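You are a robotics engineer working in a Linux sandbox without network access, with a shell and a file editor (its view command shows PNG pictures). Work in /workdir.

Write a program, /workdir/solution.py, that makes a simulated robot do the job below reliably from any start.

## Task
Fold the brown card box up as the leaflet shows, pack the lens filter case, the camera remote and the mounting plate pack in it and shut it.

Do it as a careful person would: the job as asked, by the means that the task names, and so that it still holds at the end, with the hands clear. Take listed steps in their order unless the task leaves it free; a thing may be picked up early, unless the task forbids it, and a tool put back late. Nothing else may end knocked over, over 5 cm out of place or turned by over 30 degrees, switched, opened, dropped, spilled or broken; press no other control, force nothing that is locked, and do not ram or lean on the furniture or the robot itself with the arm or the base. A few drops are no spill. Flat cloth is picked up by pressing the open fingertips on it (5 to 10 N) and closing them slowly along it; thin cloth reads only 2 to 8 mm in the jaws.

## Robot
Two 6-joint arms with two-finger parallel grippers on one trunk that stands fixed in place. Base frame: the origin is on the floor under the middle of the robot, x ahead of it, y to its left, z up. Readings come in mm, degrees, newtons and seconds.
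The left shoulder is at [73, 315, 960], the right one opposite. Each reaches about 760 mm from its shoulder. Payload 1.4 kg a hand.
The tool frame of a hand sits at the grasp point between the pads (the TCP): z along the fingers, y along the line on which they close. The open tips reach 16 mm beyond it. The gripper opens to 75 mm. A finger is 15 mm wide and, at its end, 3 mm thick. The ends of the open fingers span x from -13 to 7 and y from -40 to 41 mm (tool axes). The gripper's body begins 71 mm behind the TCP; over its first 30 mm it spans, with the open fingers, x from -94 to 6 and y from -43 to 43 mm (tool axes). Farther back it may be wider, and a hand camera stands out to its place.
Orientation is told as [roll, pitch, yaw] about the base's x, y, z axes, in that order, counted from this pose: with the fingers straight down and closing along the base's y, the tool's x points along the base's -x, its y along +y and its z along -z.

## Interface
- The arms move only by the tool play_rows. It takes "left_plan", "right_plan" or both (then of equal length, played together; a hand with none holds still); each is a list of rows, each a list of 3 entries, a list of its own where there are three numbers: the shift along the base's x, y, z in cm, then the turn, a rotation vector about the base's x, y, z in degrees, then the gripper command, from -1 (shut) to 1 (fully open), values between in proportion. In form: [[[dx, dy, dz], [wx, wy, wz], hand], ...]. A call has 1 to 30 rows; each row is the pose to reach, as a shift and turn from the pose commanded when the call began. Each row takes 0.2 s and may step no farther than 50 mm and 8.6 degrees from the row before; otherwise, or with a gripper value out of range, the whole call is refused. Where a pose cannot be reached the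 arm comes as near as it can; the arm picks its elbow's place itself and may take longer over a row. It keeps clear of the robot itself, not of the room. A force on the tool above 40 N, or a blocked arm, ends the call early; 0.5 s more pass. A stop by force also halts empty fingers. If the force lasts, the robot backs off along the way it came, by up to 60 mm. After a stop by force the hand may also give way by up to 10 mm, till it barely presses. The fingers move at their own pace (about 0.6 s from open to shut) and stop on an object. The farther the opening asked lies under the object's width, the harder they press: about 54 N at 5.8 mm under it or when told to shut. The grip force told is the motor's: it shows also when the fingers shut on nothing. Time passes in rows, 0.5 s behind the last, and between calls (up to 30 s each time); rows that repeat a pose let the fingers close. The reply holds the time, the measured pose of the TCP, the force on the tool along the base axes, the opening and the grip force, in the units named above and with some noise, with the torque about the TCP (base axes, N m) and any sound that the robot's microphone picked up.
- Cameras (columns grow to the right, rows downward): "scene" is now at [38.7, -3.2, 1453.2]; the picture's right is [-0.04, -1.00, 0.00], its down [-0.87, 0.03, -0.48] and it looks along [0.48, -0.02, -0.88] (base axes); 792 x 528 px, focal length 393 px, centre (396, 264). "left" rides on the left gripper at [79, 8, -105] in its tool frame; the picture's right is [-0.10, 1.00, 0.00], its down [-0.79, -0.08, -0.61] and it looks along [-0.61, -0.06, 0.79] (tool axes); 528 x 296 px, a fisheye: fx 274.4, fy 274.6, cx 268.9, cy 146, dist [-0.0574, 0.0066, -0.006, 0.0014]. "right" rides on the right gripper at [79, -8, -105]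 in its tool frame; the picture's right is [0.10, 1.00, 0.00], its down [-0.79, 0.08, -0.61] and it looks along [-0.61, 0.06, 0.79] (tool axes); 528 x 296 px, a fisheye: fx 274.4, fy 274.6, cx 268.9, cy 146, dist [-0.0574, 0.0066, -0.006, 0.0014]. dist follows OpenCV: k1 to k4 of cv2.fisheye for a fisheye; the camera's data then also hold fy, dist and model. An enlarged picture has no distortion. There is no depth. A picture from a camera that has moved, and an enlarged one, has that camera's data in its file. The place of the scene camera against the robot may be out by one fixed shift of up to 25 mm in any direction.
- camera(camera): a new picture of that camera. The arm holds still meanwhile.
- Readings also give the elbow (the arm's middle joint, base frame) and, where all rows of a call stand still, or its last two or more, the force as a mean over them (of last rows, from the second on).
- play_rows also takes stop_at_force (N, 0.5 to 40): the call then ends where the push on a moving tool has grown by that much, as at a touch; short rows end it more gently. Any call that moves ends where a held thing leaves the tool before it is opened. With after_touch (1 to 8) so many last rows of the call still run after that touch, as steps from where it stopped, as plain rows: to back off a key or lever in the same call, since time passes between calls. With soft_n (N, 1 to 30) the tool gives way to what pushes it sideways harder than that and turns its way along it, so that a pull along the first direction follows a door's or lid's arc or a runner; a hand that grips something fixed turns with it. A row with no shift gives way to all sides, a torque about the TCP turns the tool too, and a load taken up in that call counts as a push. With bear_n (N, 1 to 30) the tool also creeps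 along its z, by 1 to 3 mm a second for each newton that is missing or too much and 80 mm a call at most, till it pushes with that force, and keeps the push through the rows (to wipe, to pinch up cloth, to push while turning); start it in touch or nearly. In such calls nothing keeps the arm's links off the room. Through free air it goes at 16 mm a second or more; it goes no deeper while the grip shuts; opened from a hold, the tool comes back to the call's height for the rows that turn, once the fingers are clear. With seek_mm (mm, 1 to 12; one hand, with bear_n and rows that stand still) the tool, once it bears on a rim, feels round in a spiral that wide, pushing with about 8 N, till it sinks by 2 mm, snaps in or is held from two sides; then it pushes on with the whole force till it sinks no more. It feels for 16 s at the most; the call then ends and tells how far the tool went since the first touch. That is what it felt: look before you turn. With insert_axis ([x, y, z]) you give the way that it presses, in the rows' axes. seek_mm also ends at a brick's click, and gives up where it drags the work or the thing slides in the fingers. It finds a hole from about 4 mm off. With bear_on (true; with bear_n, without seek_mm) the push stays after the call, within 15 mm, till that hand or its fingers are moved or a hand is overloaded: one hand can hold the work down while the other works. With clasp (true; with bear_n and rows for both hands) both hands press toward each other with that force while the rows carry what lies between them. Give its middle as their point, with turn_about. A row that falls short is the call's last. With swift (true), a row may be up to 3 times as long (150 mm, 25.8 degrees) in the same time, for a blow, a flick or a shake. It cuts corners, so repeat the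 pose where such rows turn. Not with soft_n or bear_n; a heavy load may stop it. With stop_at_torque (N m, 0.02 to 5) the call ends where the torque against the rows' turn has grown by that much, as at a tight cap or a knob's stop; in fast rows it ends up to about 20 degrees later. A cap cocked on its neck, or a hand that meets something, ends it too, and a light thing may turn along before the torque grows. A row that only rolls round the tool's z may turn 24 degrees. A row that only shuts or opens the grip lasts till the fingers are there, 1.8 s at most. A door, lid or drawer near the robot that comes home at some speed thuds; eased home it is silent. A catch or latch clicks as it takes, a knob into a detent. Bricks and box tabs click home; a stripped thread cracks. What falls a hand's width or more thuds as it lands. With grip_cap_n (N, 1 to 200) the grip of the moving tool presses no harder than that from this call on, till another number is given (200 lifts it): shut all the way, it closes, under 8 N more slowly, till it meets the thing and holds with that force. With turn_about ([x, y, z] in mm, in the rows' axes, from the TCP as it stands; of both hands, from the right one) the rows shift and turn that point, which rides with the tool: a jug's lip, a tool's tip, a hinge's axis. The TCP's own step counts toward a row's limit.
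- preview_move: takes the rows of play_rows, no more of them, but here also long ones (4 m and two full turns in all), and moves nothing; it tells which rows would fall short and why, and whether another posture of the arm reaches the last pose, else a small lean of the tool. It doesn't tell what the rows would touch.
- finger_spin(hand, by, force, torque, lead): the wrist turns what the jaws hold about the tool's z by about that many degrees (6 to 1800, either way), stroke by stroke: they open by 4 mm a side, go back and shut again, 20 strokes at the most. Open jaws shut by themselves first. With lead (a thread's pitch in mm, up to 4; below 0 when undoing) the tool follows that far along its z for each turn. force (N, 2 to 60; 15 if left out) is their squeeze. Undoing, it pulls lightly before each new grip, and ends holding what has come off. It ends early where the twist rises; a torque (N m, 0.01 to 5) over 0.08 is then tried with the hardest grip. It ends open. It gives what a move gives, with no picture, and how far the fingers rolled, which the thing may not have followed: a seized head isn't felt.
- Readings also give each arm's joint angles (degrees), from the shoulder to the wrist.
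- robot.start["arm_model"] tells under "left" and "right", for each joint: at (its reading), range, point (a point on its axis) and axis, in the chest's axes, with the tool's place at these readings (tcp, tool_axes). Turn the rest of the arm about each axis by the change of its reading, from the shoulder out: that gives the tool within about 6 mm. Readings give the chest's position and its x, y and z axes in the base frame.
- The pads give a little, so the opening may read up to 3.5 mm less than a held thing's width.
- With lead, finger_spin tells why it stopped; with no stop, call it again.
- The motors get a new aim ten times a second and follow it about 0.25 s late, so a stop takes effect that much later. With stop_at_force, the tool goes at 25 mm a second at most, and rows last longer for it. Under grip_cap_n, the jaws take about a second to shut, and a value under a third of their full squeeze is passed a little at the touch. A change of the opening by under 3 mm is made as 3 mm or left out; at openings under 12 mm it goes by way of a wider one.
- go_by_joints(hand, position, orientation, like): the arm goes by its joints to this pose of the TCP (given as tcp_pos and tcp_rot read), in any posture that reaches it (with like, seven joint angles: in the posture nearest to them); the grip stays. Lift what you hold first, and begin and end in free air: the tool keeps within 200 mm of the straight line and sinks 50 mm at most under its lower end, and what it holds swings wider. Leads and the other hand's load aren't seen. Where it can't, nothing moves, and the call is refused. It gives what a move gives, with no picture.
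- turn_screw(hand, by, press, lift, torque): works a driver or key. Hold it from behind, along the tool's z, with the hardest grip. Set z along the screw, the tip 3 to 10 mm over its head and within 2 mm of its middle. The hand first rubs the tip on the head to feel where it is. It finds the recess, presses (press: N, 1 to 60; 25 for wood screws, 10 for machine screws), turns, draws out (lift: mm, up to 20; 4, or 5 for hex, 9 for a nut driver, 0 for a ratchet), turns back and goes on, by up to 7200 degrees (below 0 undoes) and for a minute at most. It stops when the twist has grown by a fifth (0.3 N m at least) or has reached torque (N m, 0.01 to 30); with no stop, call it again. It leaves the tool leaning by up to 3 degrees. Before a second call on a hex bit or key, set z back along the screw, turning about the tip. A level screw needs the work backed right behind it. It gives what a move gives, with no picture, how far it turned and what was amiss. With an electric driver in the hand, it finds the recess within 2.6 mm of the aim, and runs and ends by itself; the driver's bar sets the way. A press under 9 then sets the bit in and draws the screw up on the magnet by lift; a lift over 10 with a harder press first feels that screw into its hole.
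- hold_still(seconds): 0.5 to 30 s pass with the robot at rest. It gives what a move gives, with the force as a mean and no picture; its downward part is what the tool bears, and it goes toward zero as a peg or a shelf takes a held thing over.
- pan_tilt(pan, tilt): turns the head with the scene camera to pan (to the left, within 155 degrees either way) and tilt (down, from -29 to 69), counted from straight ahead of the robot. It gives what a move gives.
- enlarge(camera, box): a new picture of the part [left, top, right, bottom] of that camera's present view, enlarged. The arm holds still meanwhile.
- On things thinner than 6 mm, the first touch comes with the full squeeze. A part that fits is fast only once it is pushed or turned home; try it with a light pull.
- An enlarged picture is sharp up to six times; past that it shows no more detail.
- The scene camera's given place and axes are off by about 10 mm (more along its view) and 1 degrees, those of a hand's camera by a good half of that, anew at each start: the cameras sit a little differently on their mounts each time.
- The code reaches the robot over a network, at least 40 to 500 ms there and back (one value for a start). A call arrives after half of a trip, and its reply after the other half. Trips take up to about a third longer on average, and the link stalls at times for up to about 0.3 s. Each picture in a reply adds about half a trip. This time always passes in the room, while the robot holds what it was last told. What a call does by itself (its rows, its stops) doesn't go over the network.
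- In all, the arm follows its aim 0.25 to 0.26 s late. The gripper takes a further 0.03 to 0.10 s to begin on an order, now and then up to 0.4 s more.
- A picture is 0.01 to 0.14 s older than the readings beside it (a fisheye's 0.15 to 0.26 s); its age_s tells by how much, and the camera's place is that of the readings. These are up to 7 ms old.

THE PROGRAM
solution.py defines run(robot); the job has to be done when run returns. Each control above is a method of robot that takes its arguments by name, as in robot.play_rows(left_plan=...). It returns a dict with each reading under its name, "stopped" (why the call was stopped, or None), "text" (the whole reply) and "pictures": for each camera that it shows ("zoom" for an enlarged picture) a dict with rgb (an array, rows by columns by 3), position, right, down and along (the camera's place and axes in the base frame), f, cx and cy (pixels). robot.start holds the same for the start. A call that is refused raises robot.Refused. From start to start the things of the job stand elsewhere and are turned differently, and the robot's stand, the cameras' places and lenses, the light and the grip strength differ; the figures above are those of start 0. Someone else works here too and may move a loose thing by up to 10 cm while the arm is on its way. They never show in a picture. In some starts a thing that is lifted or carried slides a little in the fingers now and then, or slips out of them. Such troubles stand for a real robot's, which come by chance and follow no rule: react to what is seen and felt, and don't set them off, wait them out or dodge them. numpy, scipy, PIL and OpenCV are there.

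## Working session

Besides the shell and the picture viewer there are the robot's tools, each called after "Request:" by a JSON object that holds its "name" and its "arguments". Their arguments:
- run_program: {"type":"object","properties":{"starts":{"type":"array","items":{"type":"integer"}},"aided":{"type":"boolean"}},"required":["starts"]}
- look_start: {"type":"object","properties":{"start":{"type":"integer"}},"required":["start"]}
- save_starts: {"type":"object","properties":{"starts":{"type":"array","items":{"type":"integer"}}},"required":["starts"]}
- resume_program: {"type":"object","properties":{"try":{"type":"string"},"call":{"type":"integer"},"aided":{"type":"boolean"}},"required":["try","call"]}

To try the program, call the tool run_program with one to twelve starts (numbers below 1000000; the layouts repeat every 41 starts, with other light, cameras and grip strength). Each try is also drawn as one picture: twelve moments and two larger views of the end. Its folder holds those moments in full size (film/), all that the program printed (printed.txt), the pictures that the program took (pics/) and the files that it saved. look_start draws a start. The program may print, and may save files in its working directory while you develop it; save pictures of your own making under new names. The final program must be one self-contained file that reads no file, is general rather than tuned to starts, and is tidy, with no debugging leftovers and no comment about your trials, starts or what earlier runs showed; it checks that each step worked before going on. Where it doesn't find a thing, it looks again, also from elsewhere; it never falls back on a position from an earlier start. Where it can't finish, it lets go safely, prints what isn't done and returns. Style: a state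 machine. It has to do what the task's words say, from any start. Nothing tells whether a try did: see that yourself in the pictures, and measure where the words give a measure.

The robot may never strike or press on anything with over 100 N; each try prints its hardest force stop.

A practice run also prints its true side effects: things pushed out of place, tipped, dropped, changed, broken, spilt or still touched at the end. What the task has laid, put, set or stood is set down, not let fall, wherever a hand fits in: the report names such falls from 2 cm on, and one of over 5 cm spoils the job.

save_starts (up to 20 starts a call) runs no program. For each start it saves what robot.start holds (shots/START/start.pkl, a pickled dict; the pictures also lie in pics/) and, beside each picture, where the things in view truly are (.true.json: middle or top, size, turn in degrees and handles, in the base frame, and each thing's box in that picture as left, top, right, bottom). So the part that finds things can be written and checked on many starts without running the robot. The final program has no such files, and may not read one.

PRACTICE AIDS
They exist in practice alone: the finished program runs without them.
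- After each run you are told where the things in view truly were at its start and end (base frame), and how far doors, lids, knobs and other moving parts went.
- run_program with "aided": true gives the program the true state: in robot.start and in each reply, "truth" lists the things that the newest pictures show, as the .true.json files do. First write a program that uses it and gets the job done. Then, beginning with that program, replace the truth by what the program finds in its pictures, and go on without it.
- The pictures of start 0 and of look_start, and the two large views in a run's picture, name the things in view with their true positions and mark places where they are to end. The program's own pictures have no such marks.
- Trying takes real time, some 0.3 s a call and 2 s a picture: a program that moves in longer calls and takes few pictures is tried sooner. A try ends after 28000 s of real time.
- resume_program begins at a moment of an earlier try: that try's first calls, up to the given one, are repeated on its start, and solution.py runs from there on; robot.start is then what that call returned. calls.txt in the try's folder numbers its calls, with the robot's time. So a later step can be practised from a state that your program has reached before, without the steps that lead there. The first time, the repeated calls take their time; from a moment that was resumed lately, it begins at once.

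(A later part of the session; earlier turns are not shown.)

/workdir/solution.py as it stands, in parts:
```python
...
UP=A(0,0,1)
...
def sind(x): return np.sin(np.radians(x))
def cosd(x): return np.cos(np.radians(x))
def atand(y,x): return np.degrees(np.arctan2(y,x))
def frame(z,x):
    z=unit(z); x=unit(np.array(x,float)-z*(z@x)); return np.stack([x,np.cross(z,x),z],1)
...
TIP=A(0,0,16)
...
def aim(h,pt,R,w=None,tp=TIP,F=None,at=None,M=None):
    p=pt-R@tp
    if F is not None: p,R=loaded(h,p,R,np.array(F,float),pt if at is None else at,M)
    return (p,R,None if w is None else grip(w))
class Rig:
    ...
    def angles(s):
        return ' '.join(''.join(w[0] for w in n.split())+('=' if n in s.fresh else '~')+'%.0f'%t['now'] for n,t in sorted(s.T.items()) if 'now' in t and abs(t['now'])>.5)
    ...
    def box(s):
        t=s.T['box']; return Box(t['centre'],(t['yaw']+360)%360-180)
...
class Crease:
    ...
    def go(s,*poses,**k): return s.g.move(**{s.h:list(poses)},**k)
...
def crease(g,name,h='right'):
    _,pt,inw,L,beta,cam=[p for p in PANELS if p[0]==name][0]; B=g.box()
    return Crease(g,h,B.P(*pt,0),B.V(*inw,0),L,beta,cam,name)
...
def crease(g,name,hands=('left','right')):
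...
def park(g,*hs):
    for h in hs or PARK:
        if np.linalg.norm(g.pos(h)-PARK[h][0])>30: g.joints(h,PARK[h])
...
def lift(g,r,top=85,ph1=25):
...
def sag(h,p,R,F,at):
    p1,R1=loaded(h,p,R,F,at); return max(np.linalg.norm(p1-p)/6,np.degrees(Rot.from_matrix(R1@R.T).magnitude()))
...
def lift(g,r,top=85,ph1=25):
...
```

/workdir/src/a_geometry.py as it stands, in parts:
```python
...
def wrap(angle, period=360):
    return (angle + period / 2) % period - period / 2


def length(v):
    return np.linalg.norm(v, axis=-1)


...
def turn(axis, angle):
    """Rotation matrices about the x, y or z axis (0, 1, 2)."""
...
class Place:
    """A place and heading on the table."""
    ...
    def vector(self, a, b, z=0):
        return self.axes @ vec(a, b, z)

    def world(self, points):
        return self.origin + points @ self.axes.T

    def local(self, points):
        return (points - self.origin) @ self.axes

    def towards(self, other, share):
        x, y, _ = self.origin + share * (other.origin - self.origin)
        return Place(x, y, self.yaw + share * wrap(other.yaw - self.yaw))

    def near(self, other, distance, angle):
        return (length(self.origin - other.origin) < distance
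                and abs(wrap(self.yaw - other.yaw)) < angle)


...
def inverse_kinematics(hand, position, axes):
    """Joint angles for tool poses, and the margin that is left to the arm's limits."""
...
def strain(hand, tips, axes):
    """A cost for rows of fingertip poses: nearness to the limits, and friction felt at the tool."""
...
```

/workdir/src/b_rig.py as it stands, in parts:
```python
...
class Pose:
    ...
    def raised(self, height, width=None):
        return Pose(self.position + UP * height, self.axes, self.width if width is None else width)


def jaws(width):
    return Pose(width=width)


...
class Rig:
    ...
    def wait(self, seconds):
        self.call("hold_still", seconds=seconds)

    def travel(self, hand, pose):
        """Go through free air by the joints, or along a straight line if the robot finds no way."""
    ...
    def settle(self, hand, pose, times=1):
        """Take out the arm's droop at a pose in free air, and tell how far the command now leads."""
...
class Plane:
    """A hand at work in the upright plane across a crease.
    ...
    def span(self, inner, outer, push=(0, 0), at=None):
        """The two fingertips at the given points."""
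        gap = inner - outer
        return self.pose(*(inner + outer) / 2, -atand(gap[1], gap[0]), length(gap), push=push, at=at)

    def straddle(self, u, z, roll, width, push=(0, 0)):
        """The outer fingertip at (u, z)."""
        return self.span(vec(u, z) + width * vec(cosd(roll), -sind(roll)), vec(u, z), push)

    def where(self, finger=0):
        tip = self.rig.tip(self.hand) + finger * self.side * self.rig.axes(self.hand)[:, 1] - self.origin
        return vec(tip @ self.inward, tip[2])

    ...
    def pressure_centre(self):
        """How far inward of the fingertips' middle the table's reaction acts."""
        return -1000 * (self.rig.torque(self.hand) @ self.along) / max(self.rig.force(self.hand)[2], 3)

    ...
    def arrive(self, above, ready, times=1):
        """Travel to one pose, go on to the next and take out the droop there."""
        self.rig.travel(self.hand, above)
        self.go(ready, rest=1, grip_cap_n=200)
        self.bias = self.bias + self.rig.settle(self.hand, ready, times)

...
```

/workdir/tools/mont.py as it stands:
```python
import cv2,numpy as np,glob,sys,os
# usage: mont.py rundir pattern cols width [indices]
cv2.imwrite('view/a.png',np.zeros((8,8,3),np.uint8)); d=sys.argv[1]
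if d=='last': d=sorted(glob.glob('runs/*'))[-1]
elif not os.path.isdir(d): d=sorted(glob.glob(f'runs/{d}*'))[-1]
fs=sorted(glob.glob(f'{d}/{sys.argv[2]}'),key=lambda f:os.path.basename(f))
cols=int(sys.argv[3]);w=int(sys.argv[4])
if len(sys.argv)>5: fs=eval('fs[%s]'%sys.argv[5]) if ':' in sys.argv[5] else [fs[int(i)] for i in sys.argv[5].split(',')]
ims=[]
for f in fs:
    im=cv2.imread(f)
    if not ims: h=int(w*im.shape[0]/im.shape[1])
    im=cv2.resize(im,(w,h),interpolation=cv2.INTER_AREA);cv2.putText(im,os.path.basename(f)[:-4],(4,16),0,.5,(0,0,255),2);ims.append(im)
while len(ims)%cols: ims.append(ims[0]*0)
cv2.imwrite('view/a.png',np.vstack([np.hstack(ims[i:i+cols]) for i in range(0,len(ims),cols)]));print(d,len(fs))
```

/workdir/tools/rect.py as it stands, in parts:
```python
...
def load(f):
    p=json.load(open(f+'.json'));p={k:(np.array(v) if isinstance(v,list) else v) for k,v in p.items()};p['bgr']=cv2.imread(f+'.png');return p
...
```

```bash
cd /workdir; cat > src/c_model.py <<'E'


# ---------------------------------------------------------------------------------------------
# The box and the things to pack
# ---------------------------------------------------------------------------------------------

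HALF = 91.6
WALL = 59.0
LID = 173.0
CARD = 3.0

ITEMS = {"lens filter case": (54, 54), "camera remote": (34, 82), "mounting plate pack": (44, 66)}
ITEM_HEIGHT = 16.0


def both_sides(points):
    """A closed outline from its half at a > 0."""
    return points + [(-a, b) for a, b in points[::-1]]


def panel_table():
    """For each panel: its parent, a point on its crease, the way inward from there, its outline."""
    panels = {
        "floor": (None, (0, 0), (0, 1), both_sides([(HALF, -HALF), (HALF, HALF)])),
        "front": ("floor", (0, HALF), (0, -1), both_sides([(90, HALF), (90, 150.6)])),
        "top": ("front", (0, 150.6), (0, -1), both_sides([(90, 150.6), (90, 157.4)])),
        "inner": ("top", (0, 157.4), (0, -1), both_sides([(88, 157.4), (88, 215.5)])),
        "back": ("floor", (0, -HALF), (0, 1), both_sides([(90, -150.7), (90, -HALF)])),
        "lid": ("back", (0, -150.7), (0, 1), both_sides([(87, -323.7), (87, -150.7)])),
        "flap": ("lid", (0, -323.7), (0, 1), both_sides([(72, -373.7), (85, -323.7)])),
    }
    ear = [(93.5, 88.4), (149.7, 88.4), (149.7, 127), (137.5, 147), (93.5, 147)]
    wing = [(87, -157), (105, -161), (120, -173), (130, -191), (134, -213), (134, -297), (87, -317)]
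    for name, sign in (("near", -1), ("far", 1)):
        side = [(HALF, -88.4), (150.8, -88.4), (150.8, 88.4), (HALF, 88.4)]
        panels[name] = ("floor", (sign * HALF, 0), (-sign, 0), [(sign * a, b) for a, b in side])
        panels[name + " wing"] = ("lid", (sign * 87, -255), (-sign, 0), [(sign * a, b) for a, b in wing])
        for end, way in ((" front ear", 1), (" back ear", -1)):
            panels[name + end] = (name, (sign * 120, way * 88.4), (0, -way), [(sign * a, way * b) for a, b in ear])
    return panels


PANELS = panel_table()
EARS = ("near front ear", "far front ear", "far back ear", "near back ear")
DEPTH = {"near": WALL, "far": WALL, "inner": 58, "near wing": 47, "far wing": 47, "flap": 50}
PLAY = {"near": 55, "far": 55, "inner": 20, "near wing": 25, "far wing": 25, "flap": 45}


class Box:
    """Where the box is and how far each panel is folded."""

    def __init__(self, place, angles=None):
        self.place = place
        self.angles = dict.fromkeys(PANELS, 0.0) | (angles or {})

    def changed(self, place=None, **angles):
        return Box(place or self.place, self.angles | angles)

    def transforms(self):
        """For each panel, the turn and shift that take it from the flat blank into the box frame."""
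        result = {"floor": (np.eye(3), vec(0, 0, CARD / 2))}
        for name, (parent, point, inward, _) in PANELS.items():
            if parent:
                axes, shift = result[parent]
                basis = np.array([[inward[0], -inward[1], 0], [inward[1], inward[0], 0], [0, 0, 1.0]])
                fold = basis @ turn(1, self.angles[name]) @ basis.T
                pivot = vec(*point, 0)
                result[name] = (axes @ fold, shift + axes @ (pivot - fold @ pivot))
        return result

    def outlines(self):
        """The panels' corners in the robot's frame."""
        return {name: self.place.world(np.array(PANELS[name][3], float) @ axes[:, :2].T + shift)
                for name, (axes, shift) in self.transforms().items()}

    def footprint(self):
        return np.concatenate(list(self.outlines().values()))[:, :2]


def ray(angle):
    """The direction (u, z) of a panel that is folded up by this angle."""
    return vec(-cosd(angle), sind(angle))


def on_inner_wall(fold, distance):
    """A point (u, z) on the outside of the inner wall, rolled over the upright front wall."""
    top = max(5, fold - 115)
    return vec(0, CARD / 2 + WALL) + 6.8 * ray(90 + top) + distance * ray(90 + fold) + CARD / 2 * ray(fold)


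def on_lid(back, lid, distance, inside=0):
    """A point (u, z) on the lid, seen from the back wall's crease."""
    return (vec(0, CARD / 2) + WALL * ray(back) + distance * ray(back + lid)
            + inside * ray(back + lid + 90))
E
cat > src/e_skills.py <<'E'


# ---------------------------------------------------------------------------------------------
# Folding
# ---------------------------------------------------------------------------------------------

LEANS = (0, 10, -10, 20, -20, 30, -30)
IN_REACH = 32


def easiest(options, costs):
    index = int(np.argmin(costs))
    return options[index], float(costs[index])


class Hands:
    """The single moves of the job. Each starts from the box as it was last seen."""

    def __init__(self, rig):
        self.rig = rig

    def plane(self, hand, place, name, shift=0, side=1, lean=0):
        _, point, inward, _ = PANELS[name]
        inward = place.vector(*inward)
        return Plane(self.rig, hand, place.point(*point) + np.cross(UP, inward) * shift, inward, side, lean)

    def choose(self, hand, name, stages, leans=LEANS, shifts=None, sides=(1, -1), load=None):
        """The easiest way (shift, side, lean) for a hand to work at a crease, and its cost.

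        Stages pair places of the box with fingertip poses (u, z, roll) that are needed there.
        A load (u, force) is pressed down in the last of these.
        """
        shifts = PLAY[name] * vec(0, -0.5, 0.5, -1, 1) if shifts is None else shifts
        ways = [(shift, side, lean) for shift in shifts for side in sides for lean in leans]
        costs = np.zeros(len(ways))
        for place, keys in stages:
            planes = [self.plane(hand, place, name, *way) for way in ways]
            tips, axes = map(np.array, zip(*(plane.keys(keys) for plane in planes)))
            costs = np.maximum(costs, strain(hand, tips, axes))
        if load:
            force = 4 * planes[0].inward - load[1] * UP
            at = np.array([plane.point(load[0], 0) for plane in planes])
            costs += np.maximum(0, sag(hand, tips[:, -1], axes[:, -1], force, at) - 15)
        return easiest(ways, costs + [abs(shift) / 50 + 0.15 * abs(lean) for shift, _, lean in ways])

    def pressing_axes(self, hand, tips, bodies, along):
        """Tool axes for shut fingers on the card, with the hand's width along a direction."""
        options = [(frame(-body, turn(2, yaw) @ along), 3 * abs(sind(yaw)) + 3 * index)
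                   for index, body in enumerate(bodies) for yaw in range(0, 360, 15)]
        axes = np.array([[option] * len(tips) for option, _ in options])
        costs = strain(hand, np.array(tips), axes) + [extra for _, extra in options]
        return easiest(options, costs)[0][0]

    def drag(self, start, goal):
        """Slide the flat blank under two fingertips."""
        spots = {"left": (-20, 110), "right": (-20, -200)}
        axes = {}
        for hand, out in zip(HANDS, (1, -1)):
            tips = [place.point(*spots[hand], z) for place in (start, goal) for z in (3, 70)]
            bodies = [vec(-back, 0.35 * out, 1) for back in (0, 0.25, 0.5)]
            axes[hand] = self.pressing_axes(hand, tips, bodies, vec(0, out, 0))

        def path(*stations):
            paths = {}
            for hand, spot in spots.items():
                way = goal.point(*spot) - start.point(*spot)
                way = way / max(length(way), 15)
                paths[hand] = [aim(hand, place.point(*spot, z), axes[hand], 0, way * pull - UP * press)
                               for place, z, press, pull in stations]
            return paths

        for hand, poses in path((start, 60, 0, 0)).items():
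            self.rig.travel(hand, poses[0])
        self.rig.move(**path((start, 14, 0, 0)), rest=1, grip_cap_n=200)
        self.rig.move(**path((start, 0, 6, 0)), step=10)
        way = [(start.towards(goal, share), 0, 6, 2.6) for share in (0.25, 0.5, 0.75, 1)]
        self.rig.move(**path(*way, (goal, 0, 4, 0)), step=15)
        self.rig.move(**path((goal, 14, 0, 0)), step=8)
        self.rig.move(**path((goal, 80, 0, 0)))

    def carry(self, box, goal):
        """Slide the box by a side that stands."""
        options = []
        for name in ("near", "far"):
            angle = box.angles[name]
            if angle > 60:
                keys = [(*(vec(0, 1.5) + r * ray(angle)), angle - 90) for r in (37, 100)]
                for hand in HANDS:
                    way, cost = self.choose(hand, name, [(box.place, keys), (goal, keys)], shifts=(0, -35, 35))
                    options.append((cost, hand, name, way))
        _, hand, name, way = min(options)
        angle = box.angles[name]

        def pose(place, height, width):
            return self.plane(hand, place, name, *way).pose(*(vec(0, 1.5) + height * ray(angle)), angle - 90, width)

        self.rig.travel(hand, pose(box.place, 100, 40))
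        self.rig.move(**{hand: [pose(box.place, 80, 40), pose(box.place, 37, 40)]}, rest=1)
        self.rig.move(**{hand: [jaws(0)]}, rest=1, grip_cap_n=200)
        path = [pose(box.place.towards(goal, share), 37, 0) for share in np.linspace(0, 1, 7)[1:]]
        self.rig.move(**{hand: path}, step=20, swing=5, rest=1)
        self.rig.settle(hand, path[-1])
        self.rig.move(**{hand: [jaws(30), pose(goal, 100, 30)]})

    def hold(self, hand, place, a, b, press, lean=(0, 0), pull=0):
        """Pin the card to the table with shut fingers, the hand leaning by angles along a and b."""
        tip = place.point(a, b, CARD)
        body = place.vector(*np.tan(np.radians(lean)), 1)
        axes = self.pressing_axes(hand, [tip], [body], place.vector(1, 0))
        self.rig.travel(hand, aim(hand, tip + 100 * UP, axes))
        self.rig.move(**{hand: [aim(hand, tip + 75 * UP, axes, 0), aim(hand, tip + 15 * UP, axes, 0)]},
                      rest=1, grip_cap_n=200)
        self.rig.move(**{hand: [aim(hand, tip, axes, 0, -2 * UP),
                                aim(hand, tip, axes, 0, place.vector(0, pull, -press))]}, step=12)
        return hand, tip, axes

    def unhold(self, hold):
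        hand, tip, axes = hold
        self.rig.move(**{hand: [aim(hand, tip + UP * height, axes, 0) for height in (10, 110)]}, step=20)

    def pry(self, box, name, hand):
        """Start a panel that lies flat: one fingertip pins its crease, the other levers its edge."""
        depth, press = DEPTH[name], 20
        keys = ((-30, 0, -4), (-26, 10, 18), (-23, 18, 38))
        way, _ = self.choose(hand, name, [(box.place, keys)], load=(15, press))
        plane = self.plane(hand, box.place, name, *way)
        width, middle, roll = min(75, depth + 22), 2 - depth / 2, -3.0

        def flat(z, width, force):
            return plane.pose(middle, z, roll, width, push=(0, -force), at=(middle, 0))

        plane.arrive(flat(70, width, 0), flat(15, width, 0), times=2)
        plane.go(flat(1.5, width, 2), flat(1.5, width, 0.6 * press), step=12)
        z = np.clip(plane.where()[1], -10, 10)
        gain, former = 0.07, 0
        for _ in range(5):
            plane.go(flat(z, width, 0.8 * press))
            centre = plane.pressure_centre()
            if -26 < centre < 4:
                break
            gain *= 0.6 if centre * former < 0 else 1
            former, roll = centre, roll + gain * (-11 - centre)
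        plane.go(flat(z, depth + 5, 0.8 * press), grip_cap_n=30)
        plane.level = roll

        def lever(roll, shift, push):
            return plane.pose(u, z, roll, depth - 15, width / 2, (push, -press), (u + shift, 0))

        for roll, squeeze in ((4, 8), (12, 10), (21, 12), (30, 13), (38, 14)):
            width = plane.width()
            u, z = plane.where(width / 2)
            lead = [lever(0, -width / 2, 0), lever(0, -width / 3, 1), lever(1, -width / 6, 2)] if roll == 4 else []
            plane.go(*lead, lever(roll, min(roll, 23) * 13 / press, 3), swing=3, grip_cap_n=squeeze)
            if self.rig.squeeze(hand) < 2 and plane.width() < depth - 8:
                break
        width = plane.width()
        plane.go(plane.pose(u, z, 0.8 * roll, 75, width / 2, (0, -5), (u, 0)),
                 plane.pose(u, z + 8, 0.3 * roll, 75, width / 2), plane.pose(u, 70, 0, 75, 37.5), step=20, swing=6)

    def pinch(self, plane, depth, angle):
        """Shut the jaws on a panel that has left the table; this stands it upright between them."""
        width = min(75, depth * cosd(angle) + 22)
        z = 0 if angle < 35 else depth * sind(angle) - 22
        bite = depth * sind(angle) - z
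        middle = width / 2 - depth * cosd(angle) - 13
        plane.arrive(plane.pose(middle, 90, 0, width), plane.pose(middle, max(z + 15, 15), 0, width))
        if z:
            plane.go(plane.pose(middle, z + 1.5, 0, width))
        else:
            plane.go(*[plane.pose(middle, 1.5, 0, width, push=(0, -force), at=(middle, 0)) for force in (2, 5)],
                     step=12)
            plane.bias = plane.bias + UP * np.clip(plane.where()[1] - 1.5, -8, 8)
        touch = bite / np.tan(np.radians(min(angle, 85)))
        poses = []
        for width, lead in [(w, w + 5) for w in np.arange(touch + 4, 12, -5)] + [(0, 10), (0, 5), (0, 0)]:
            now = max(angle, atand(bite, lead))
            u = min(lead, touch) / 2 - depth * cosd(now)
            poses.append(plane.pose(u, 1.5 + depth * sind(now) - bite, 0, width, push=(0, -4), at=(u / 2, 0)))
        plane.go(*poses, rest=1)
        if 1 < plane.width() < 8:
            return True
        plane.go(jaws(40), plane.pose(0, 100, 0, 40))
        return False

    @staticmethod
    def crease_under(plane):
        """Where the pinched panel's crease is (u), and how far above it the fingertips are."""
        u, z = plane.where()
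        radius = (z - 1.5) / cosd(plane.roll())
        return u - radius * sind(plane.roll()), radius

    def fold_over(self, box, name, hand, goal):
        """Pinch a panel, slide the box to the goal by it, and fold it so far that it rests upright."""
        depth = DEPTH[name]
        r = depth - 20
        for peak in (48, 44, 40):
            stages = [(box.place, ((-25, 0, 0), (0, r, 0), (0, 90, 0))),
                      (goal, ((0, r, 0), (0, 90, 0), (r * sind(peak), r * cosd(peak), peak)))]
            way, cost = self.choose(hand, name, stages, leans=LEANS[:5])
            if cost < IN_REACH:
                break
        plane = self.plane(hand, box.place, name, *way)
        if not self.pinch(plane, depth, box.angles[name]):
            return False
        foot, radius = self.crease_under(plane)
        floor = plane.bias[2]

        def roll(place, angle, press, moment, out=0, width=0):
            plane = self.plane(hand, place, name, *way)
            plane.bias = UP * floor
            u, z = vec(foot, 1.5) + (radius - floor + out) * ray(90 + angle)
            return plane.pose(u, z, angle, width, push=(0, -press), at=(foot + 1000 * moment / max(press, 1), 0))

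        if not box.place.near(goal, 1, 1):
            path = [roll(box.place.towards(goal, share), 0, 0, 0) for share in np.linspace(0, 1, 5)]
            plane.go(*path, step=20, swing=5, rest=1)
        plane.go(*[roll(goal, angle, 4, 0.2) for angle in np.linspace(0, peak, 7)[1:]], rest=1)
        self.rig.wait(5.5)
        rest = (76 + peak) * 0.63 - 90
        plane.go(*[roll(goal, angle, 1, 0) for angle in np.linspace(peak, rest, 5)[1:]],
                 jaws(30), roll(goal, rest, 0, 0, 45, 30))
        return True

    def flatten(self, box, name, hand, peak):
        """Press a standing panel far over, between a fingertip on the card and one behind it."""
        depth, press, shove = DEPTH[name], 17, 5
        u = min(69 - depth * cosd(box.angles[name]), depth + 8)
        keys = ((u - 37, 0, 0), (u - 37, 80, 0), (u - 32, 22, 32), (u - 10, 10, 32))
        way, _ = self.choose(hand, name, [(box.place, keys)], load=(u - 5, press))
        plane = self.plane(hand, box.place, name, *way)
        tips, axes = plane.keys(keys)
        press *= min(1, 18.5 / sag(hand, tips[-1], axes[-1], 4 * plane.inward - press * UP, plane.point(u - 5, 0)))
        z = 3

        def pose(roll, width, force, back=0, push=0):
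            return plane.pose(u, z, roll, width, width / 2, (push, -force), (u - back, 0))

        plane.arrive(plane.pose(u, 85, 0, 75, 37.5), plane.pose(u, 75, 0, 75, 37.5))
        plane.go(plane.pose(u, 15, 0, 75, 37.5), pose(4, 75, 2), pose(4, 75, 7), step=20)
        u, z = plane.where(37.5)
        plane.bias = vec(0, 0, 0)
        touch = vec(0, 1.5) + min(35, depth - 15) * ray(peak) + 1.5 * ray(peak - 90)
        width, roll = np.hypot(u - touch[0], touch[1] - 4), atand(touch[1] - 4, u - touch[0])
        if roll > 32:
            slope = np.tan(np.radians(180 - peak))
            width, roll = (u * slope - 1) / (sind(32) + cosd(32) * slope), 32
        plane.go(pose(4, 75, press), pose(32, 70, press, 0, shove / 2),
                 *[pose(32, w, press, 8, shove) for w in np.linspace(70, width + 6, 6)[1:]], swing=5, rest=1)
        plane.go(pose(roll, width, press, 10, shove / 2), rest=2)
        self.rig.wait(5)
        u = plane.where(plane.width() / 2)[0]
        plane.go(pose(roll, width + 6, 0.7 * press, 5), pose(25, 50, 8), pose(15, 72, 6), pose(8, 75, 3),
                 plane.pose(u - 3, z + 15, 3, 75, 37.5), plane.pose(u - 10, 85, 0, 75, 37.5), step=20)

    def turn_ear(self, box, name):
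        """Pinch an ear from above and twist it round its crease."""
        side_name, point, inward, _ = PANELS[name]
        sign, stand = np.sign(point[0]), box.angles[side_name]
        corner = box.place.point(sign * HALF, point[1], CARD / 2)
        straight = -box.place.vector(*inward)
        start, peak = max(20, box.angles[name]), 151

        def directions(tilt, angle):
            up = box.place.vector(sign * cosd(tilt), 0, sind(tilt))
            return up, straight * cosd(angle) + box.place.vector(-sign * sind(tilt), 0, cosd(tilt)) * sind(angle)

        def target(way, angle, height, free=False):
            side, lean, tilt = way
            up, out = directions(tilt, angle)
            axes = frame(out * sind(lean) - up * cosd(lean), out * side)
            if not free:
                return corner + up * height + out * 40, axes
            true_up, out = directions(stand, angle if angle > 40 else angle / 3)
            return corner + true_up * 45 + up * (height - 45) + out * 40, axes

        ways = [(side, lean, tilt) for side in (1, -1) for lean in LEANS[:5] for tilt in (78, 85, 92, 99)]
        keys = ((start, 85, True), (start, 35), (peak / 2, 35), (peak, 35), (75, 85, True))
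        tips, axes = (np.array([[target(way, *key)[part] for key in keys] for way in ways]) for part in (0, 1))
        margins = inverse_kinematics("left", tips - axes @ TIP, axes)[1].min(-1)
        way, _ = easiest(ways, [0.3 * (abs(lean) + abs(tilt - 85)) for _, lean, tilt in ways] - np.minimum(margins, 15))

        def pose(angle, height, width, press=0, free=False):
            return aim("left", *target(way, angle, height, free), width, -press * UP)

        self.rig.travel("left", pose(start, 85, 36, free=True))
        self.rig.move(left=[pose(start, 80, 36, free=True)], rest=1)
        self.rig.move(left=[pose(start, 37, 36, free=True)], rest=1)
        self.rig.move(left=[jaws(0), pose(start, 37, 0)], grip_cap_n=200)
        self.rig.move(left=[pose(angle, 37, 0, 2) for angle in np.linspace(start, peak, 19)[1:]], swing=8.4, rest=1)
        self.rig.wait(5)
        rest = (peak - 14) * 0.64
        self.rig.move(left=[pose(angle, 37, 0) for angle in np.linspace(peak, rest, 8)[1:]], swing=8.4)
        self.rig.move(left=[jaws(28), pose(rest, 85, 28, free=True)])

    def hold_floor(self, place):
        return self.hold("right", place, 0, -15, 18, lean=(-5, -25), pull=3)

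    def lift_front(self, box):
        """Pinch the inner wall and swing the front wall up by it, so that both stay half folded."""
        plane = self.plane("left", box.place, "inner", side=-1)
        if not self.pinch(plane, DEPTH["inner"], box.angles["inner"]):
            return False
        radius = self.crease_under(plane)[1]
        hold = self.hold_floor(box.place)
        plane = self.plane("left", box.place, "front", side=-1)

        def pose(angle, roll, force, width=0):
            edge = vec(0, 1.5) + WALL * ray(angle)
            return plane.pose(*(edge + radius * ray(90 + roll)), roll, width, push=force * ray(angle + 90), at=edge)

        plane.go(*[pose(angle, 25 * angle / 85, 4.5) for angle in (10, 20, 30, 40, 55, 70, 85)], step=15)
        self.rig.wait(3)
        plane.go(pose(70, 15, 2), pose(52, 0, 0), rest=1)
        plane.go(jaws(30), pose(52, 0, 0).raised(45, 30))
        self.unhold(hold)
        return True

    def roll_front(self, box):
        """Stand the front wall up, roll the inner wall over the ears and press its tabs home."""
        hold = self.hold_floor(box.place)
        plane = self.plane("left", box.place, "front", -42, side=-1)
        self.rig.travel("left", plane.straddle(-110, 100, -30, 72))
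        plane.go(plane.straddle(-110, 100, -30, 72), plane.straddle(-115, 45, -68, 72),
                 plane.straddle(-100, 32, -68, 72), rest=1, grip_cap_n=200)
        plane.bias = self.rig.settle("left", plane.straddle(-100, 32, -68, 72))
        poses = [plane.straddle(u, 32, -68, 72, (force, 0)) for u, force in ((-50, 2), (-20, 2.5), (-2.5, 4))]
        poses += [plane.span(on_inner_wall(fold, 52), vec(-3, 34), (3, min(-2, -4.5 * sind(fold))))
                  for fold in (50, 65, 80, 90, 100)]
        plane.go(*poses, step=22, swing=6, rest=1)
        plane.go(*[plane.span(vec(*inner), vec(-5, z), (0, -force), inner)
                   for inner, z, force in (((48, 46), 30, 8), ((46, 36), 24, 12), ((44, 24), 18, 12))], step=12, rest=2)
        plane.go(plane.span(vec(44, 10), vec(-3, 10), (0, -6), (40, 8)), rest=2)
        plane.go(*[plane.span(vec(u, 12), vec(-1.5, 12), (0, -2)) for u in (36, 30, 24, 18, 14)], rest=2)
        clicked = self.seat_tabs(plane)
        self.unhold(hold)
        return clicked

    def seat_tabs(self, plane):
        """Bear down on the wall's top with the fingers' roots while the tips squeeze the wall's foot."""
        def pose(lean, z, width, force):
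            plane.lean = -lean
            tip, axes = plane.point(3.4, z) + plane.bias, plane.axes(0)
            return aim("left", tip, axes, width, -force * UP, tip + axes @ vec(-90, 0, -87))

        self.rig.sounds = ""
        plane.go(*[pose(lean, 12, 15, 4) for lean in (12, 18, 24)], swing=4, rest=2)
        for force in (20, 25):
            plane.go(pose(24, 16, 15, 12), pose(24, 16, 15, 12), pose(24, 16, 15, force), rest=3)
            for width in (8, 15, 0):
                plane.go(pose(24, 16, width, force), rest=5)
            if "click" in self.rig.sounds:
                break
        plane.go(pose(24, 20, 30, 0), rest=1)
        plane.go(pose(10, 100, 30, 0))
        return "click" in self.rig.sounds

    def plane_for(self, hand, place, name, poses, sides=(1, -1)):
        """The plane in which a hand reaches all that poses(plane) gives most easily."""
        leans = LEANS + (40, -40)
        planes = [self.plane(hand, place, name, 0, side, lean) for side in sides for lean in leans]
        rows = [poses(plane) for plane in planes]
        axes = np.array([[pose.axes for pose in row] for row in rows])
        tips = np.array([[pose.position for pose in row] for row in rows]) + axes @ TIP
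        return easiest(planes, strain(hand, tips, axes) + [0.15 * abs(plane.lean) for plane in planes])[0]

    def raise_back(self, box):
        """Lift the lid by its flap, then push it on from below until the back wall is upright."""
        flap, top = box.angles["flap"], 58
        rest = (top - 22) * 0.55
        hold = self.hold("left", box.place, 0, 25, 12, lean=(0, 25))

        def by_flap(plane, angle, out, width, force=0):
            bend = min(0.42 * angle, 8)
            tip = on_lid(angle - bend, bend, LID) + out * ray(angle + flap)
            return plane.pose(*tip, 0.92 * angle + flap - 90, width, push=force * ray(angle + 90))

        def from_below(plane, angle, force=0, slip=0):
            tip = on_lid(angle, 0, LID + slip, -2) - 42 * ray(max(angle, 44))
            return plane.pose(*tip, 0.4 * max(0, angle - 44) - 65, 0, push=force * ray(angle + 90))

        def from_behind(plane, angle, force=0):
            return plane.pose(*on_lid(90, angle, 135, -4), -45, 0, push=force * ray(180 + angle))

        if box.angles["back"] + box.angles["lid"] < 17:
            keys = ((0, 80), (0, 26), (25, 26), (top, 26), (20, 75))
            plane = self.plane_for("right", box.place, "back", lambda p: [by_flap(p, *key, 0) for key in keys])
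            plane.arrive(by_flap(plane, 0, 80, 40), by_flap(plane, 0, 70, 40))
            plane.go(by_flap(plane, 0, 26, 40), rest=1)
            plane.go(jaws(0), rest=2)
            plane.go(*[by_flap(plane, angle, 26, 0, 1.5) for angle in np.linspace(0, top, 9)[1:]], step=25, rest=5)
            plane.go(*[by_flap(plane, angle, 26, 0) for angle in np.linspace(top, rest, 4)[1:]], step=25)
            plane.go(jaws(30), by_flap(plane, rest, 75, 30))
        else:
            rest = box.angles["back"] + box.angles["lid"]
        plane = self.plane_for("right", box.place, "back",
                               lambda p: [from_below(p, angle) for angle in (rest - 5, 50, 90)] + [from_behind(p, 30)])
        edge = on_lid(rest, 0, LID)
        self.rig.travel("right", plane.pose(*(edge + (-50, 80)), -10, 0))
        plane.go(plane.pose(*(edge + (-50, 0)), -55, 0), plane.pose(*(edge + (-20, -40)), -65, 0),
                 from_below(plane, rest - 4), rest=1)
        plane.go(*[from_below(plane, angle, 1.2, 0.08 * (angle - rest)) for angle in np.linspace(rest, 90, 8)], step=25)
        plane.go(from_behind(plane, 12, 2.5), from_behind(plane, 24, 2), from_behind(plane, 32, 1.5), rest=10)
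        plane.go(from_behind(plane, 15), *[from_below(plane, angle) for angle in (90, 75, 60)],
                 plane.pose(-170, 220, -20, 0))
        self.unhold(hold)

    def shut_lid(self, box):
        """The right hand brings the lid over, the left hand tucks its flap in, the right presses it home."""
        def behind(plane, angle, forward=0, down=0):
            wall, start, way = vec(-1.5, 48), on_lid(90, angle, 0, -5.5), ray(90 + angle)
            along = way @ (wall - start)
            lid = start + way * (along + np.sqrt(along**2 - length(wall - start)**2 + 73**2))
            return plane.span(lid, wall, (forward, -down), lid)

        def stop(angle, forward):
            pose = behind(back, angle)
            tip = back.point(-1.5, 48)
            return aim("right", pose.position + pose.axes @ TIP, pose.axes, pose.width, back.inward * forward, tip)

        def over(plane, angle, distance, width, slant=36, push=(0, 0)):
            u, z = on_lid(90, angle, distance, -2)
            return plane.pose(2 * HALF - u, z, 90 - angle - slant, width, width / 2, push)

        front = self.plane_for("left", box.place, "front", lambda p: [
            p.straddle(-14, 100, 0, 36), p.straddle(-2, 30, 0, 10), p.straddle(-2, 30, -35, 36),
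            p.straddle(-50, 100, -35, 36), over(p, 40, 150, 75, 50), over(p, 79, 120, 50)])
        back = self.plane_for("right", box.place, "back", lambda p: [
            p.straddle(-200, 28, -68, 30), p.straddle(-100, 28, -68, 50), behind(p, 20), behind(p, 90)])

        front.arrive(front.straddle(-14, 100, 0, 36), front.straddle(-14, 75, 0, 36))
        front.go(front.straddle(-14, 30, 0, 36))
        front.go(jaws(0), rest=4, grip_cap_n=15)
        back.arrive(back.straddle(-250, 110, -45, 30), back.straddle(-230, 28, -68, 30))
        back.go(back.straddle(-120, 28, -68, 40), back.straddle(-75, 35, -68, 60, (1, 0)),
                back.straddle(-40, 44, -68, 73, (2, 0)), behind(back, 20, 4), step=20, rest=1)
        front.go(*[front.straddle(-2, 30, roll, width, (force, 0))
                   for roll, width, force in ((-5, 14, 2), (-15, 22, 3), (-25, 30, 3), (-35, 36, 3))])
        back.go(*[behind(back, angle, 3, angle / 25) for angle in (30, 40, 50)], swing=6, rest=1)
        self.rig.move(right=[behind(back, 52, 0, 2.5)], left=[front.straddle(-2, 30, -35, 36)])
        front.go(front.straddle(-50, 100, -35, 36), front.straddle(-60, 190, -10, 75), front.straddle(0, 205, 0, 75))
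        front.go(over(front, 54, 138, 75, 36), over(front, 62, 135, 75, 30, (0, -1)), step=15, rest=1)
        self.rig.move(left=[over(front, 63, 135, 62, 33, (1, -1)), over(front, 64, 128, 52, 36, (2, -1)),
                            over(front, 65, 122, 50, 36, (3.5, -1))],
                      right=[stop(54, 1), stop(54, 2), stop(54, 3.5)], step=8, rest=2)
        self.rig.move(left=[over(front, angle, 122, 50, 36, (3.5, -2)) for angle in (70, 75, 79)],
                      right=[stop(angle, 3.5) for angle in (58, 63, 68)], step=8, rest=2)
        self.rig.move(left=[over(front, 79, 126, 62, 25, (1, -2))], right=[behind(back, 81, 1, 5)], swing=4, rest=1)
        front.go(over(front, 68, 135, 75, 25), front.straddle(-60, 150, -10, 75))
        back.go(behind(back, 86, 0, 8), behind(back, 92, 0, 15), swing=3, rest=10)
        back.go(behind(back, 90), behind(back, 88).raised(25), step=8, rest=1)
        self.rig.lift("right", 100)
E
cat > dev/hooks.py <<'E'


# ---- development hooks -----------------------------------------------------------------------
import pickle, time, sys
np.set_printoptions(precision=1,suppress=True,linewidth=220)
LOG=open('log.txt','w'); DATA=[]; TRUTH={}; FRESH=set(); NCALL=[0]; RIG=[None]
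def log(*a):
    print(*['%.1f'%x if isinstance(x,(float,np.floating)) else x for x in a],file=LOG,flush=True)
TN={'front wall':'front','wall top':'top','inner wall':'inner','back wall':'back','lid':'lid','lid flap':'flap'}
def note(r):
    if 'truth' in r: FRESH.clear()
    for t in r.get('truth',[]):
        n=t['name'].replace('brown card box','').strip() or 'box'; TRUTH[n]=t; FRESH.add(n)
def tname(n,sign):
    if n in TN: return TN[n]
    w=n.split(); s='near' if (w[0]=='right')==(sign>0) else 'far'
    return s+{'side':'','lid':' wing','front':' front ear','back':' back ear'}[w[1]]
def true_box(rig,prior=None):
    t=TRUTH['box']; c=t['centre']; yaw=wrap(t['yaw']+180) if rig.sign>0 else -wrap(t['yaw'])
    a=dict(prior.angles) if prior else {}
    a.update({tname(n,rig.sign):t['now'] for n,t in TRUTH.items() if 'now' in t and (n in FRESH or not prior)})
    return Box(Place(c[0],c[1]*rig.sign,yaw),a)
def true_items(rig):
    return {n:(Place(TRUTH[n]['centre'][0],TRUTH[n]['centre'][1]*rig.sign,TRUTH[n]['yaw']*rig.sign),TRUTH[n]['centre'][2]-748,TRUTH[n]['tilt']) for n in ITEMS if n in TRUTH}
SHORT={'near':'n','far':'f','near front ear':'nf','far front ear':'ff','far back ear':'fb','near back ear':'nb','front':'c1','top':'c2','inner':'c3','near wing':'nw','far wing':'fw','flap':'fl','back':'c4','lid':'c5'}
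def show(b,former=None):
    return '(%.0f,%.0f,%.0f) '%(b.place.x,b.place.y,b.place.yaw)+' '.join('%s=%.0f'%(s,b.angles[n]) for n,s in SHORT.items() if abs(b.angles[n]-(former.angles[n] if former else 0))>1.4)
_call=Rig.call
def call(self,control,**k):
    RIG[0]=self
    try: r=_call(self,control,**k)
    except self.robot.Refused as e:
        log('  REFUSED',control,str(e)[:120]); raise
    NCALL[0]+=1; note(r)
    for l in r['text'].split('\n'):
        if not l.startswith(('clock','left_','right_','chest','head pan','taken','stops so far')) and 'joints allow' not in l and 'times; it has' not in l and l.strip():
            log('  !',NCALL[0],sys._getframe(2).f_code.co_name,sys._getframe(3).f_code.co_name,l.replace('; the commanded pose is now the measured one','').replace('approached as far as the arm can: ','')[:150])
    return r
Rig.call=call
def traced(cls,name,detail=False):
    f=getattr(cls,name)
    def g(self,*a,**k):
        n=NCALL[0]; r=f(self,*a,**k)
        log(n,name,*[x if isinstance(x,(str,int,float)) else '(%.0f,%.0f,%.0f)'%(x.x,x.y,x.yaw) for x in a if isinstance(x,(str,int,float,Place))],*(['->',r] if isinstance(r,(bool,np.bool_)) else []),*WAY); WAY.clear(); return r
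    setattr(cls,name,g)
WAY=[]
_choose=Hands.choose
def choose(self,*a,**k):
    r=_choose(self,*a,**k); WAY[:]=['[%.0f %d %d c%.0f]'%(*r[0],r[1])]; return r
Hands.choose=choose
for n in('drag','carry','pry','fold_over','flatten','turn_ear','lift_front','roll_front','raise_back','shut_lid','pick','put','rake'):
    if hasattr(Hands,n): traced(Hands,n)
E
cat > dev/t_shut.py <<'E'
def snap(rig,P,w):
    p=SC[0]; d=P-p['position']; z=d@p['along']; u,v=p['cx']+p['f']*d@p['right']/z,p['cy']+p['f']*d@p['down']/z; h=w/2*p['f']/z
    rig.call('enlarge',camera='scene',box=[int(u-h),int(v-h*2/3),int(u+h),int(v+h*2/3)])
SC=[]
def run(robot):
    note(robot.start); rig=Rig(robot); H=Hands(rig); SC.append(rig.call('camera',camera='scene')['pictures']['scene'])
    B=true_box(rig); log(show(B)); mv=Rig.move
    def move(self,*a,**k):
        r=mv(self,*a,**k)
        snap(rig,B.place.point(0,0,60),420); b=true_box(rig)
        log(NCALL[0],sys._getframe(2).f_lineno,*[x for h in HANDS for x in(h[0],B.place.local(rig.tip(h))[1:],rig.width(h),rig.force(h)[1:])],show(b,B))
        return r
    Rig.move=move
    H.shut_lid(B); Rig.move=mv; rig.park(); snap(rig,B.place.point(0,0,60),420); log(show(true_box(rig)))
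E
cat > tools/mk <<'E'
#!/bin/bash
# mk files... : source parts + hooks + experiment
cd /workdir; cat src/[a-z]_*.py dev/hooks.py "$@" > solution.py; python3 -m py_compile solution.py
E
tools/mk dev/t_shut.py
```

```text
(no output)
```

Request:
{"name": "resume_program", "arguments": {"try": "064", "call": 411, "aided": true}}

```text
refused: try: one of 055_start14, 056_start14, 057_start14, 058_start14, 059_start14, 060_start14, 061_start14, 062_start14, 063_start14, 064_start14, 065_start14, 066_start14
```

```bash
cd /workdir; tools/R; python3 tools/mont.py last 'pics/*zoom.png' 4 400 -12:
```

```text
runs/066_start14
choose -1 0 27.2 9.4
6 grip [ 6.3 -1.1 27.6] [-2.7 -1.1 27.6] phi 0.1 w 9.0 gf 32.5 F [-0.1 -0.7  0.6] T 0.06 [423.0, 134.0] y-1 t0 bw=34 fw=90 iw=97 lbe=87 llw=91 ls=89 l=10 lf~80 rbe=87 rlw=92 rs=90 wt=83
choose 1 20 21.5 10.1
9 behind [-218.4    0.9   54.3] [-229.6    1.1   26.5] phi -68.0 w 30.0 gf 0.0 F [ 0.1 -1.2 -0.1] T 0.04 [423.0, 135.0] y-1 t0 bw~34 fw=90 iw=97 lbe=87 llw=91 ls=89 l=10 lf=80 rbe=87 rlw=92 rs=90 wt=83
10 up [ 19.    6.1 121.2] [ 2.3  5.2 50. ] phi -76.7 w 73.1 gf 0.0 F [-1.6  0.2 -0.1] T 0.01 [423.0, 135.0] y-1 t0 bw=90 fw=90 iw=97 lbe=90 llw=91 ls=89 l=17 lf~80 rbe=90 rlw=92 rs=90 wt=83
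13 roll [29.7 -2.8 48. ] [-0.4 -2.8 27.3] phi -34.7 w 36.5 gf 0.9 F [-0.9  0.5 -0.3] T 0.05 [424.0, 132.0] y-2 t0 bw=90 fw=90 iw=97 lbe=90 llw=91 ls=89 l=20 lf=80 rbe=90 rlw=92 rs=90 wt=82
14 c5 52 [ 46.    2.  103.5] [-0.6  2.  47.1] phi -50.4 w 73.1 gf 0.4 F [-2.7 -0.2  2.2] T -0.15 [424.0, 133.0] y-2 t0 bw=90 fw=90 iw=97 lbe=90 llw=91 ls=89 l=54 lf=80 rbe=90 rlw=92 rs=90 wt=82
18 c5 57 [47.4  1.7 96.8] [-4.3  2.3 45.1] phi -45.0 w 73.1 gf 0.9 F [-0.1 -0.   2.5] T -0.09 [424.0, 133.0] y-2 t0 bw=90 fw=90 iw=97 lbe=90 llw=91 ls=89 l=61 lf=78 rbe=90 rlw=92 rs=90 wt=82
20 poke [46.3 -3.  70.5] [46.3 -3.  70.5] phi -39.6 w 0.0 gf 40.6 F [-2.2  1.  -1.1] T -0.01 [422.0, 142.0] y-2 t0 bw=90 fw=90 iw=97 lbe=90 llw=91 ls=89 l=58 lf=129 rbe=90 rlw=92 rs=90 wt=82
20 poke [57.   4.6 98.8] [ 4.   3.8 48.6] phi -43.5 w 73.1 gf 0.5 F [-2.9 -0.7  3.6] T -0.21 [422.0, 142.0] y-2 t0 bw=90 fw=90 iw=97 lbe=90 llw=91 ls=89 l=58 lf=129 rbe=90 rlw=92 rs=90 wt=82
22 in [69.2  3.1 97.2] [ 8.8  1.9 56. ] phi -34.3 w 73.1 gf 0.8 F [-2.8  0.1  5.8] T -0.25 [423.0, 152.0] y-2 t0 bw=90 fw=90 iw=97 lbe=90 llw=91 ls=89 l=59 lf=130 rbe=90 rlw=92 rs=90 wt=82
22 in [34.3 -3.2 69.6] [34.3 -3.2 69.6] phi -39.2 w 0.0 gf 41.0 F [-1.  -1.3 -0.9] T -0.03 [423.0, 152.0] y-2 t0 bw=90 fw=90 iw=97 lbe=90 llw=91 ls=89 l=59 lf=130 rbe=90 rlw=92 rs=90 wt=82
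23 in [80.   1.8 96.2] [15.6  0.3 61.7] phi -28.2 w 73.1 gf 0.7 F [-4.1  0.6  8.1] T -0.30 [424.0, 162.0] y-1 t0 bw=90 fw=90 iw=97 lbe=90 llw=91 ls=89 l=60 lf=136 rbe=90 rlw=92 rs=90 wt=82
23 in [28.8 -2.3 68.9] [28.8 -2.3 68.9] phi -39.1 w 0.0 gf 41.2 F [-0.7 -1.8 -2.3] T -0.06 [424.0, 162.0] y-1 t0 bw=90 fw=90 iw=97 lbe=90 llw=91 ls=89 l=60 lf=136 rbe=90 rlw=92 rs=90 wt=82
24 down [72.1  2.6 69.2] [ 2.2  2.9 46.9] phi -17.7 w 73.3 gf 1.3 F [-0.2 -0.8  7.5] T -0.32 [423.0, 159.0] y-1 t0 bw=88 fw=90 iw=97 lbe=90 llw=91 ls=90 l=94 lf=92 rbe=90 rlw=92 rs=90 wt=82
26 press [72.5  5.1 66. ] [ 1.2  5.1 48.7] phi -13.6 w 73.3 gf 1.9 F [-1.7  0.1 15.6] T -0.63 [423.0, 159.0] y-1 t0 bw=88 fw=90 iw=97 lbe=90 llw=91 ls=90 l=94 lf=92 rbe=90 rlw=92 rs=90 wt=82
27 off [62.3  3.1 87.3] [-8.5  3.4 69.1] phi -14.4 w 73.1 gf 0.0 F [ 0.4 -1.4 -0.4] T -0.01 [423.0, 159.0] y-1 t0 bw=88 fw=90 iw=97 lbe=90 llw=91 ls=90 l=94 lf=86 rbe=90 rlw=92 rs=90 wt=82
29 off [ 60.3   3.9 205.2] [-10.6   4.2 187.4] phi -14.1 w 73.1 gf 0.0 F [-1.7  1.6 -1.4] T -0.00 [423.0, 159.0] y-1 t0 bw=88 fw=90 iw=97 lbe=90 llw=91 ls=90 l=94 lf=86 rbe=90 rlw=92 rs=90 wt=82
look [423.0, 159.0] y-1 t0 bw~88 fw=90 iw=97 lbe~90 llw~91 ls~90 l=94 lf=86 rbe~90 rlw=92 rs=90 wt=82
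444 712.2 s enlarge
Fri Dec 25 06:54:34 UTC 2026
runs/066_start14 8
```

Request:
{"name": "resume_program", "arguments": {"try": "064_start14", "call": 411, "aided": true}}

```text
start 14: the program ran to its end; ended at 716 s after 42 calls; force stops 0; side effects: none; picture: runs/067_start14/film.png
truly, at the start (base frame, mm): brown card box middle [355.0, 134.0, 741.0], turned -170.0 degrees; lens filter case middle [676.0, 185.0, 748.0], turned 150.0 degrees; brown card box inside top [356.0, 132.0, 743.0], turned -170.0 degrees; camera remote middle [378.0, 469.0, 748.0], turned -31.0 degrees; mounting plate pack middle [622.0, -454.0, 748.0], turned -9.0 degrees; brown card box right back ear middle [257.0, -4.0, 741.0], turned to 0.0 degrees (shut 90.0, open 0.0); brown card box front wall middle [334.0, 253.0, 741.0], turned to -0.0 degrees (shut 90.0, open 0.0); brown card box right lid wing middle [290.0, -123.0, 741.0], turned to 0.0 degrees (shut 90.0, open 0.0); brown card box wall top middle [328.0, 285.0, 741.0], turned to -0.0 degrees (shut 90.0, open 0.0); brown card box back wall middle [377.0, 14.0, 741.0], turned to -0.0 degrees (shut 90.0, open 0.0); brown card box inner wall middle [322.0, 317.0, 741.0], turned to -0.0 degrees (shut 90.0, open 0.0); brown card box right front ear middle [215.0, 228.0, 741.0], turned to -0.0 degrees (shut 90.0, open 0.0); brown card box lid middle [397.0, -100.0, 741.0], turned to 0.0 degrees (shut 90.0, open 0.0); brown card box left front ear middle [453.0, 271.0, 741.0], turned to -0.0 degrees (shut 90.0, open 0.0); brown card box right side middle [236.0, 112.0, 741.0], turned to 0.0 degrees (shut 90.0, open 0.0); brown card box left side middle [474.0, 155.0, 741.0], turned to 0.0 degrees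 (shut 90.0, open 0.0)
truly, at the end (base frame, mm): brown card box middle [420.0, 131.0, 741.0], turned -180.0 degrees; lens filter case middle [676.0, 185.0, 748.0], turned 150.0 degrees; brown card box inside top [420.0, 129.0, 743.0], turned -180.0 degrees; camera remote middle [378.0, 469.0, 748.0], turned -31.0 degrees; mounting plate pack middle [622.0, -454.0, 748.0], turned -9.0 degrees; brown card box wall top middle [420.0, 219.0, 801.0], turned to 82.2 degrees (shut 90.0, open 0.0); brown card box front wall middle [420.0, 222.0, 771.0], turned to 89.6 degrees (shut 90.0, open 0.0); brown card box inner wall middle [420.0, 215.0, 772.0], turned to 97.1 degrees (shut 90.0, open 0.0); brown card box lid flap middle [420.0, 211.0, 776.0], turned to 87.9 degrees (shut 90.0, open 0.0); brown card box right side middle [329.0, 130.0, 771.0], turned to 90.4 degrees (shut 90.0, open 0.0); brown card box right lid wing middle [334.0, 127.0, 778.0], turned to 91.7 degrees (shut 90.0, open 0.0); brown card box lid middle [420.0, 123.0, 801.0], turned to 91.9 degrees (shut 90.0, open 0.0)
truly, parts that move: brown card box right back ear turns from 90 (shut) to 0 (open) degrees: 0 at the start, 0 to 90 on the way, 89.5 at the end; brown card box front wall turns from 90 (shut) to 0 (open) degrees: -0 at the start, -0 to 89.6 on the way, 89.6 at the end; brown card box right lid wing turns from 90 (shut) to 0 (open) degrees: 0 at the start, 0 to 91.7 on the way, 91.7 at the end; brown card box wall top turns from 90 (shut) to 0 (open) degrees: -0 at the start, -0 to 83.3 on the way, 82.2 at the end; brown card box back wall turns from 90 (shut) to 0 (open) degrees: -0 at the start, -0 to 90.4 on the way, 87.8 at the end; brown card box inner wall turns from 90 (shut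) to 0 (open) degrees: -0 at the start, -0 to 97.1 on the way, 97.1 at the end; brown card box right front ear turns from 90 (shut) to 0 (open) degrees: -0 at the start, -0 to -0 on the way, -0 at the end; brown card box lid turns from 90 (shut) to 0 (open) degrees: 0 at the start, 0 to 92.2 on the way, 91.9 at the end
```

```bash
cd /workdir; tools/R; python3 tools/mont.py last 'pics/*zoom.png' 4 400 -12:
```

```text
runs/067_start14
(423,132,-2) n=90 c1=90 c2=83 c3=96 nw=92 fl=80
4 423 l [87.1 77.3] 35.9 [1. 0.] r [-617.9  243.4] 0.0 [0.3 0.5] (423,132,-2) f=89 fb=87 nb=87 fw=91 c4=35 c5=10
6 424 l [88.1 75. ] 35.9 [0.2 0.5] r [-617.9  243.4] 0.0 [-0.9  1.8] (423,132,-2) f=89 fb=87 nb=87 fw=91 c4=35 c5=10
8 953 l [88.4 31. ] 35.9 [-0.5  0.5] r [-617.8  243.4] 0.0 [-0.7  1.5] (423,132,-2) f=89 fb=87 nb=87 fw=91 c4=35 c5=10
10 954 l [88.1 31. ] 9.0 [0.1 0.5] r [-617.8  243.3] 0.0 [-1.2  0.4] (423,132,-1) f=89 fb=87 nb=87 fw=91 c4=35 c5=10
13 423 l [88.5 30.9] 9.0 [-0.4  1.5] r [-315.4   42.2] 30.0 [0.1 0. ] (423,132,-1) f=89 fb=87 nb=87 fw=91 c4=35 c5=10
15 956 l [89.  30.9] 8.8 [0.3 1.7] r [-81.1  87. ] 73.1 [-0.8 -0.5] (423,133,-1) f=89 fb=90 nb=90 fw=91 c4=90 c5=18
17 958 l [76.1 37.7] 36.5 [ 1.2 -0.7] r [-81.   86.8] 73.1 [-2.1  1.1] (421,131,0) f=89 fb=90 nb=90 fw=91 c4=90 c5=20
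19 960 l [76.  37.8] 36.5 [ 1.3 -0.9] r [-68.9  76.2] 73.1 [-2.2  0.9] (421,131,0) f=89 fb=90 nb=90 fw=91 c4=90 c5=51
21 1016 l [79.2 37.5] 36.3 [ 0.  -0.2] r [-72.   71.8] 73.1 [-0.1  2.3] (421,131,0) f=89 fb=90 nb=90 fw=91 c4=90 c5=54
23 962 l [ 55.1 202.7] 75.0 [ 0.8 -2.5] r [-72.1  71.8] 73.1 [0.1 1.5] (421,131,0) f=89 fb=90 nb=90 fw=91 c4=90 c5=54
25 963 l [ 63.  125.6] 75.0 [-1.1  0.4] r [-75.5  67.3] 73.1 [0.5 0.2] (421,131,0) f=89 fb=90 nb=90 fw=91 c4=90 c5=61
27 1016 l [ 34.1 111.6] 49.8 [2.  1.9] r [-63.   77.2] 73.1 [-0.8 -0.5] (421,130,0) f=89 fb=90 nb=90 fw=91 fl=117 c4=90 c5=63
29 1016 l [43.3 75.8] 49.8 [1.5 1.6] r [-55.8  75.1] 73.1 [-2.2 -0.3] (421,130,0) f=89 fb=90 nb=90 fw=91 fl=117 c4=90 c5=77
31 1016 l [59.1 72. ] 61.7 [ 0.3 -0.9] r [-58.8  56.3] 73.3 [-0.7  3.1] (420,131,0) f=89 fb=90 nb=90 fw=91 fl=91 c4=90 c5=90
33 970 l [114.9 150.3] 74.8 [-0.4 -0.5] r [-59.3  56.3] 73.1 [-0.1  3.1] (420,131,0) f=89 fb=90 nb=90 fw=91 fl=90 c4=90 c5=90
35 971 l [115.1 150.5] 74.8 [ 0.2 -0.2] r [-61.8  55.5] 73.3 [-0.5 14.9] (420,130,0) f=90 fb=90 nb=90 fw=91 fl=90 c4=90 c5=92
37 972 l [115.1 150.7] 74.8 [-0.4 -0.8] r [-57.9  79.5] 73.1 [4.5 0.7] (420,131,0) f=90 fb=90 nb=90 fw=91 fl=88 c4=88 c5=92
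39 973 l [115.1 150.8] 74.8 [ 0.3 -0.5] r [-58.2 184. ] 73.1 [-1.4 -1.7] (420,131,0) f=90 fb=90 nb=90 fw=91 fl=88 c4=88 c5=92
1 shut_lid
(420,131,0) n=90 f=90 fb=90 nb=90 c1=90 c2=82 c3=97 nw=92 fw=91 fl=88 c4=88 c5=92
453 715.4 s enlarge
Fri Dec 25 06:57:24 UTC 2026
runs/067_start14 12
```

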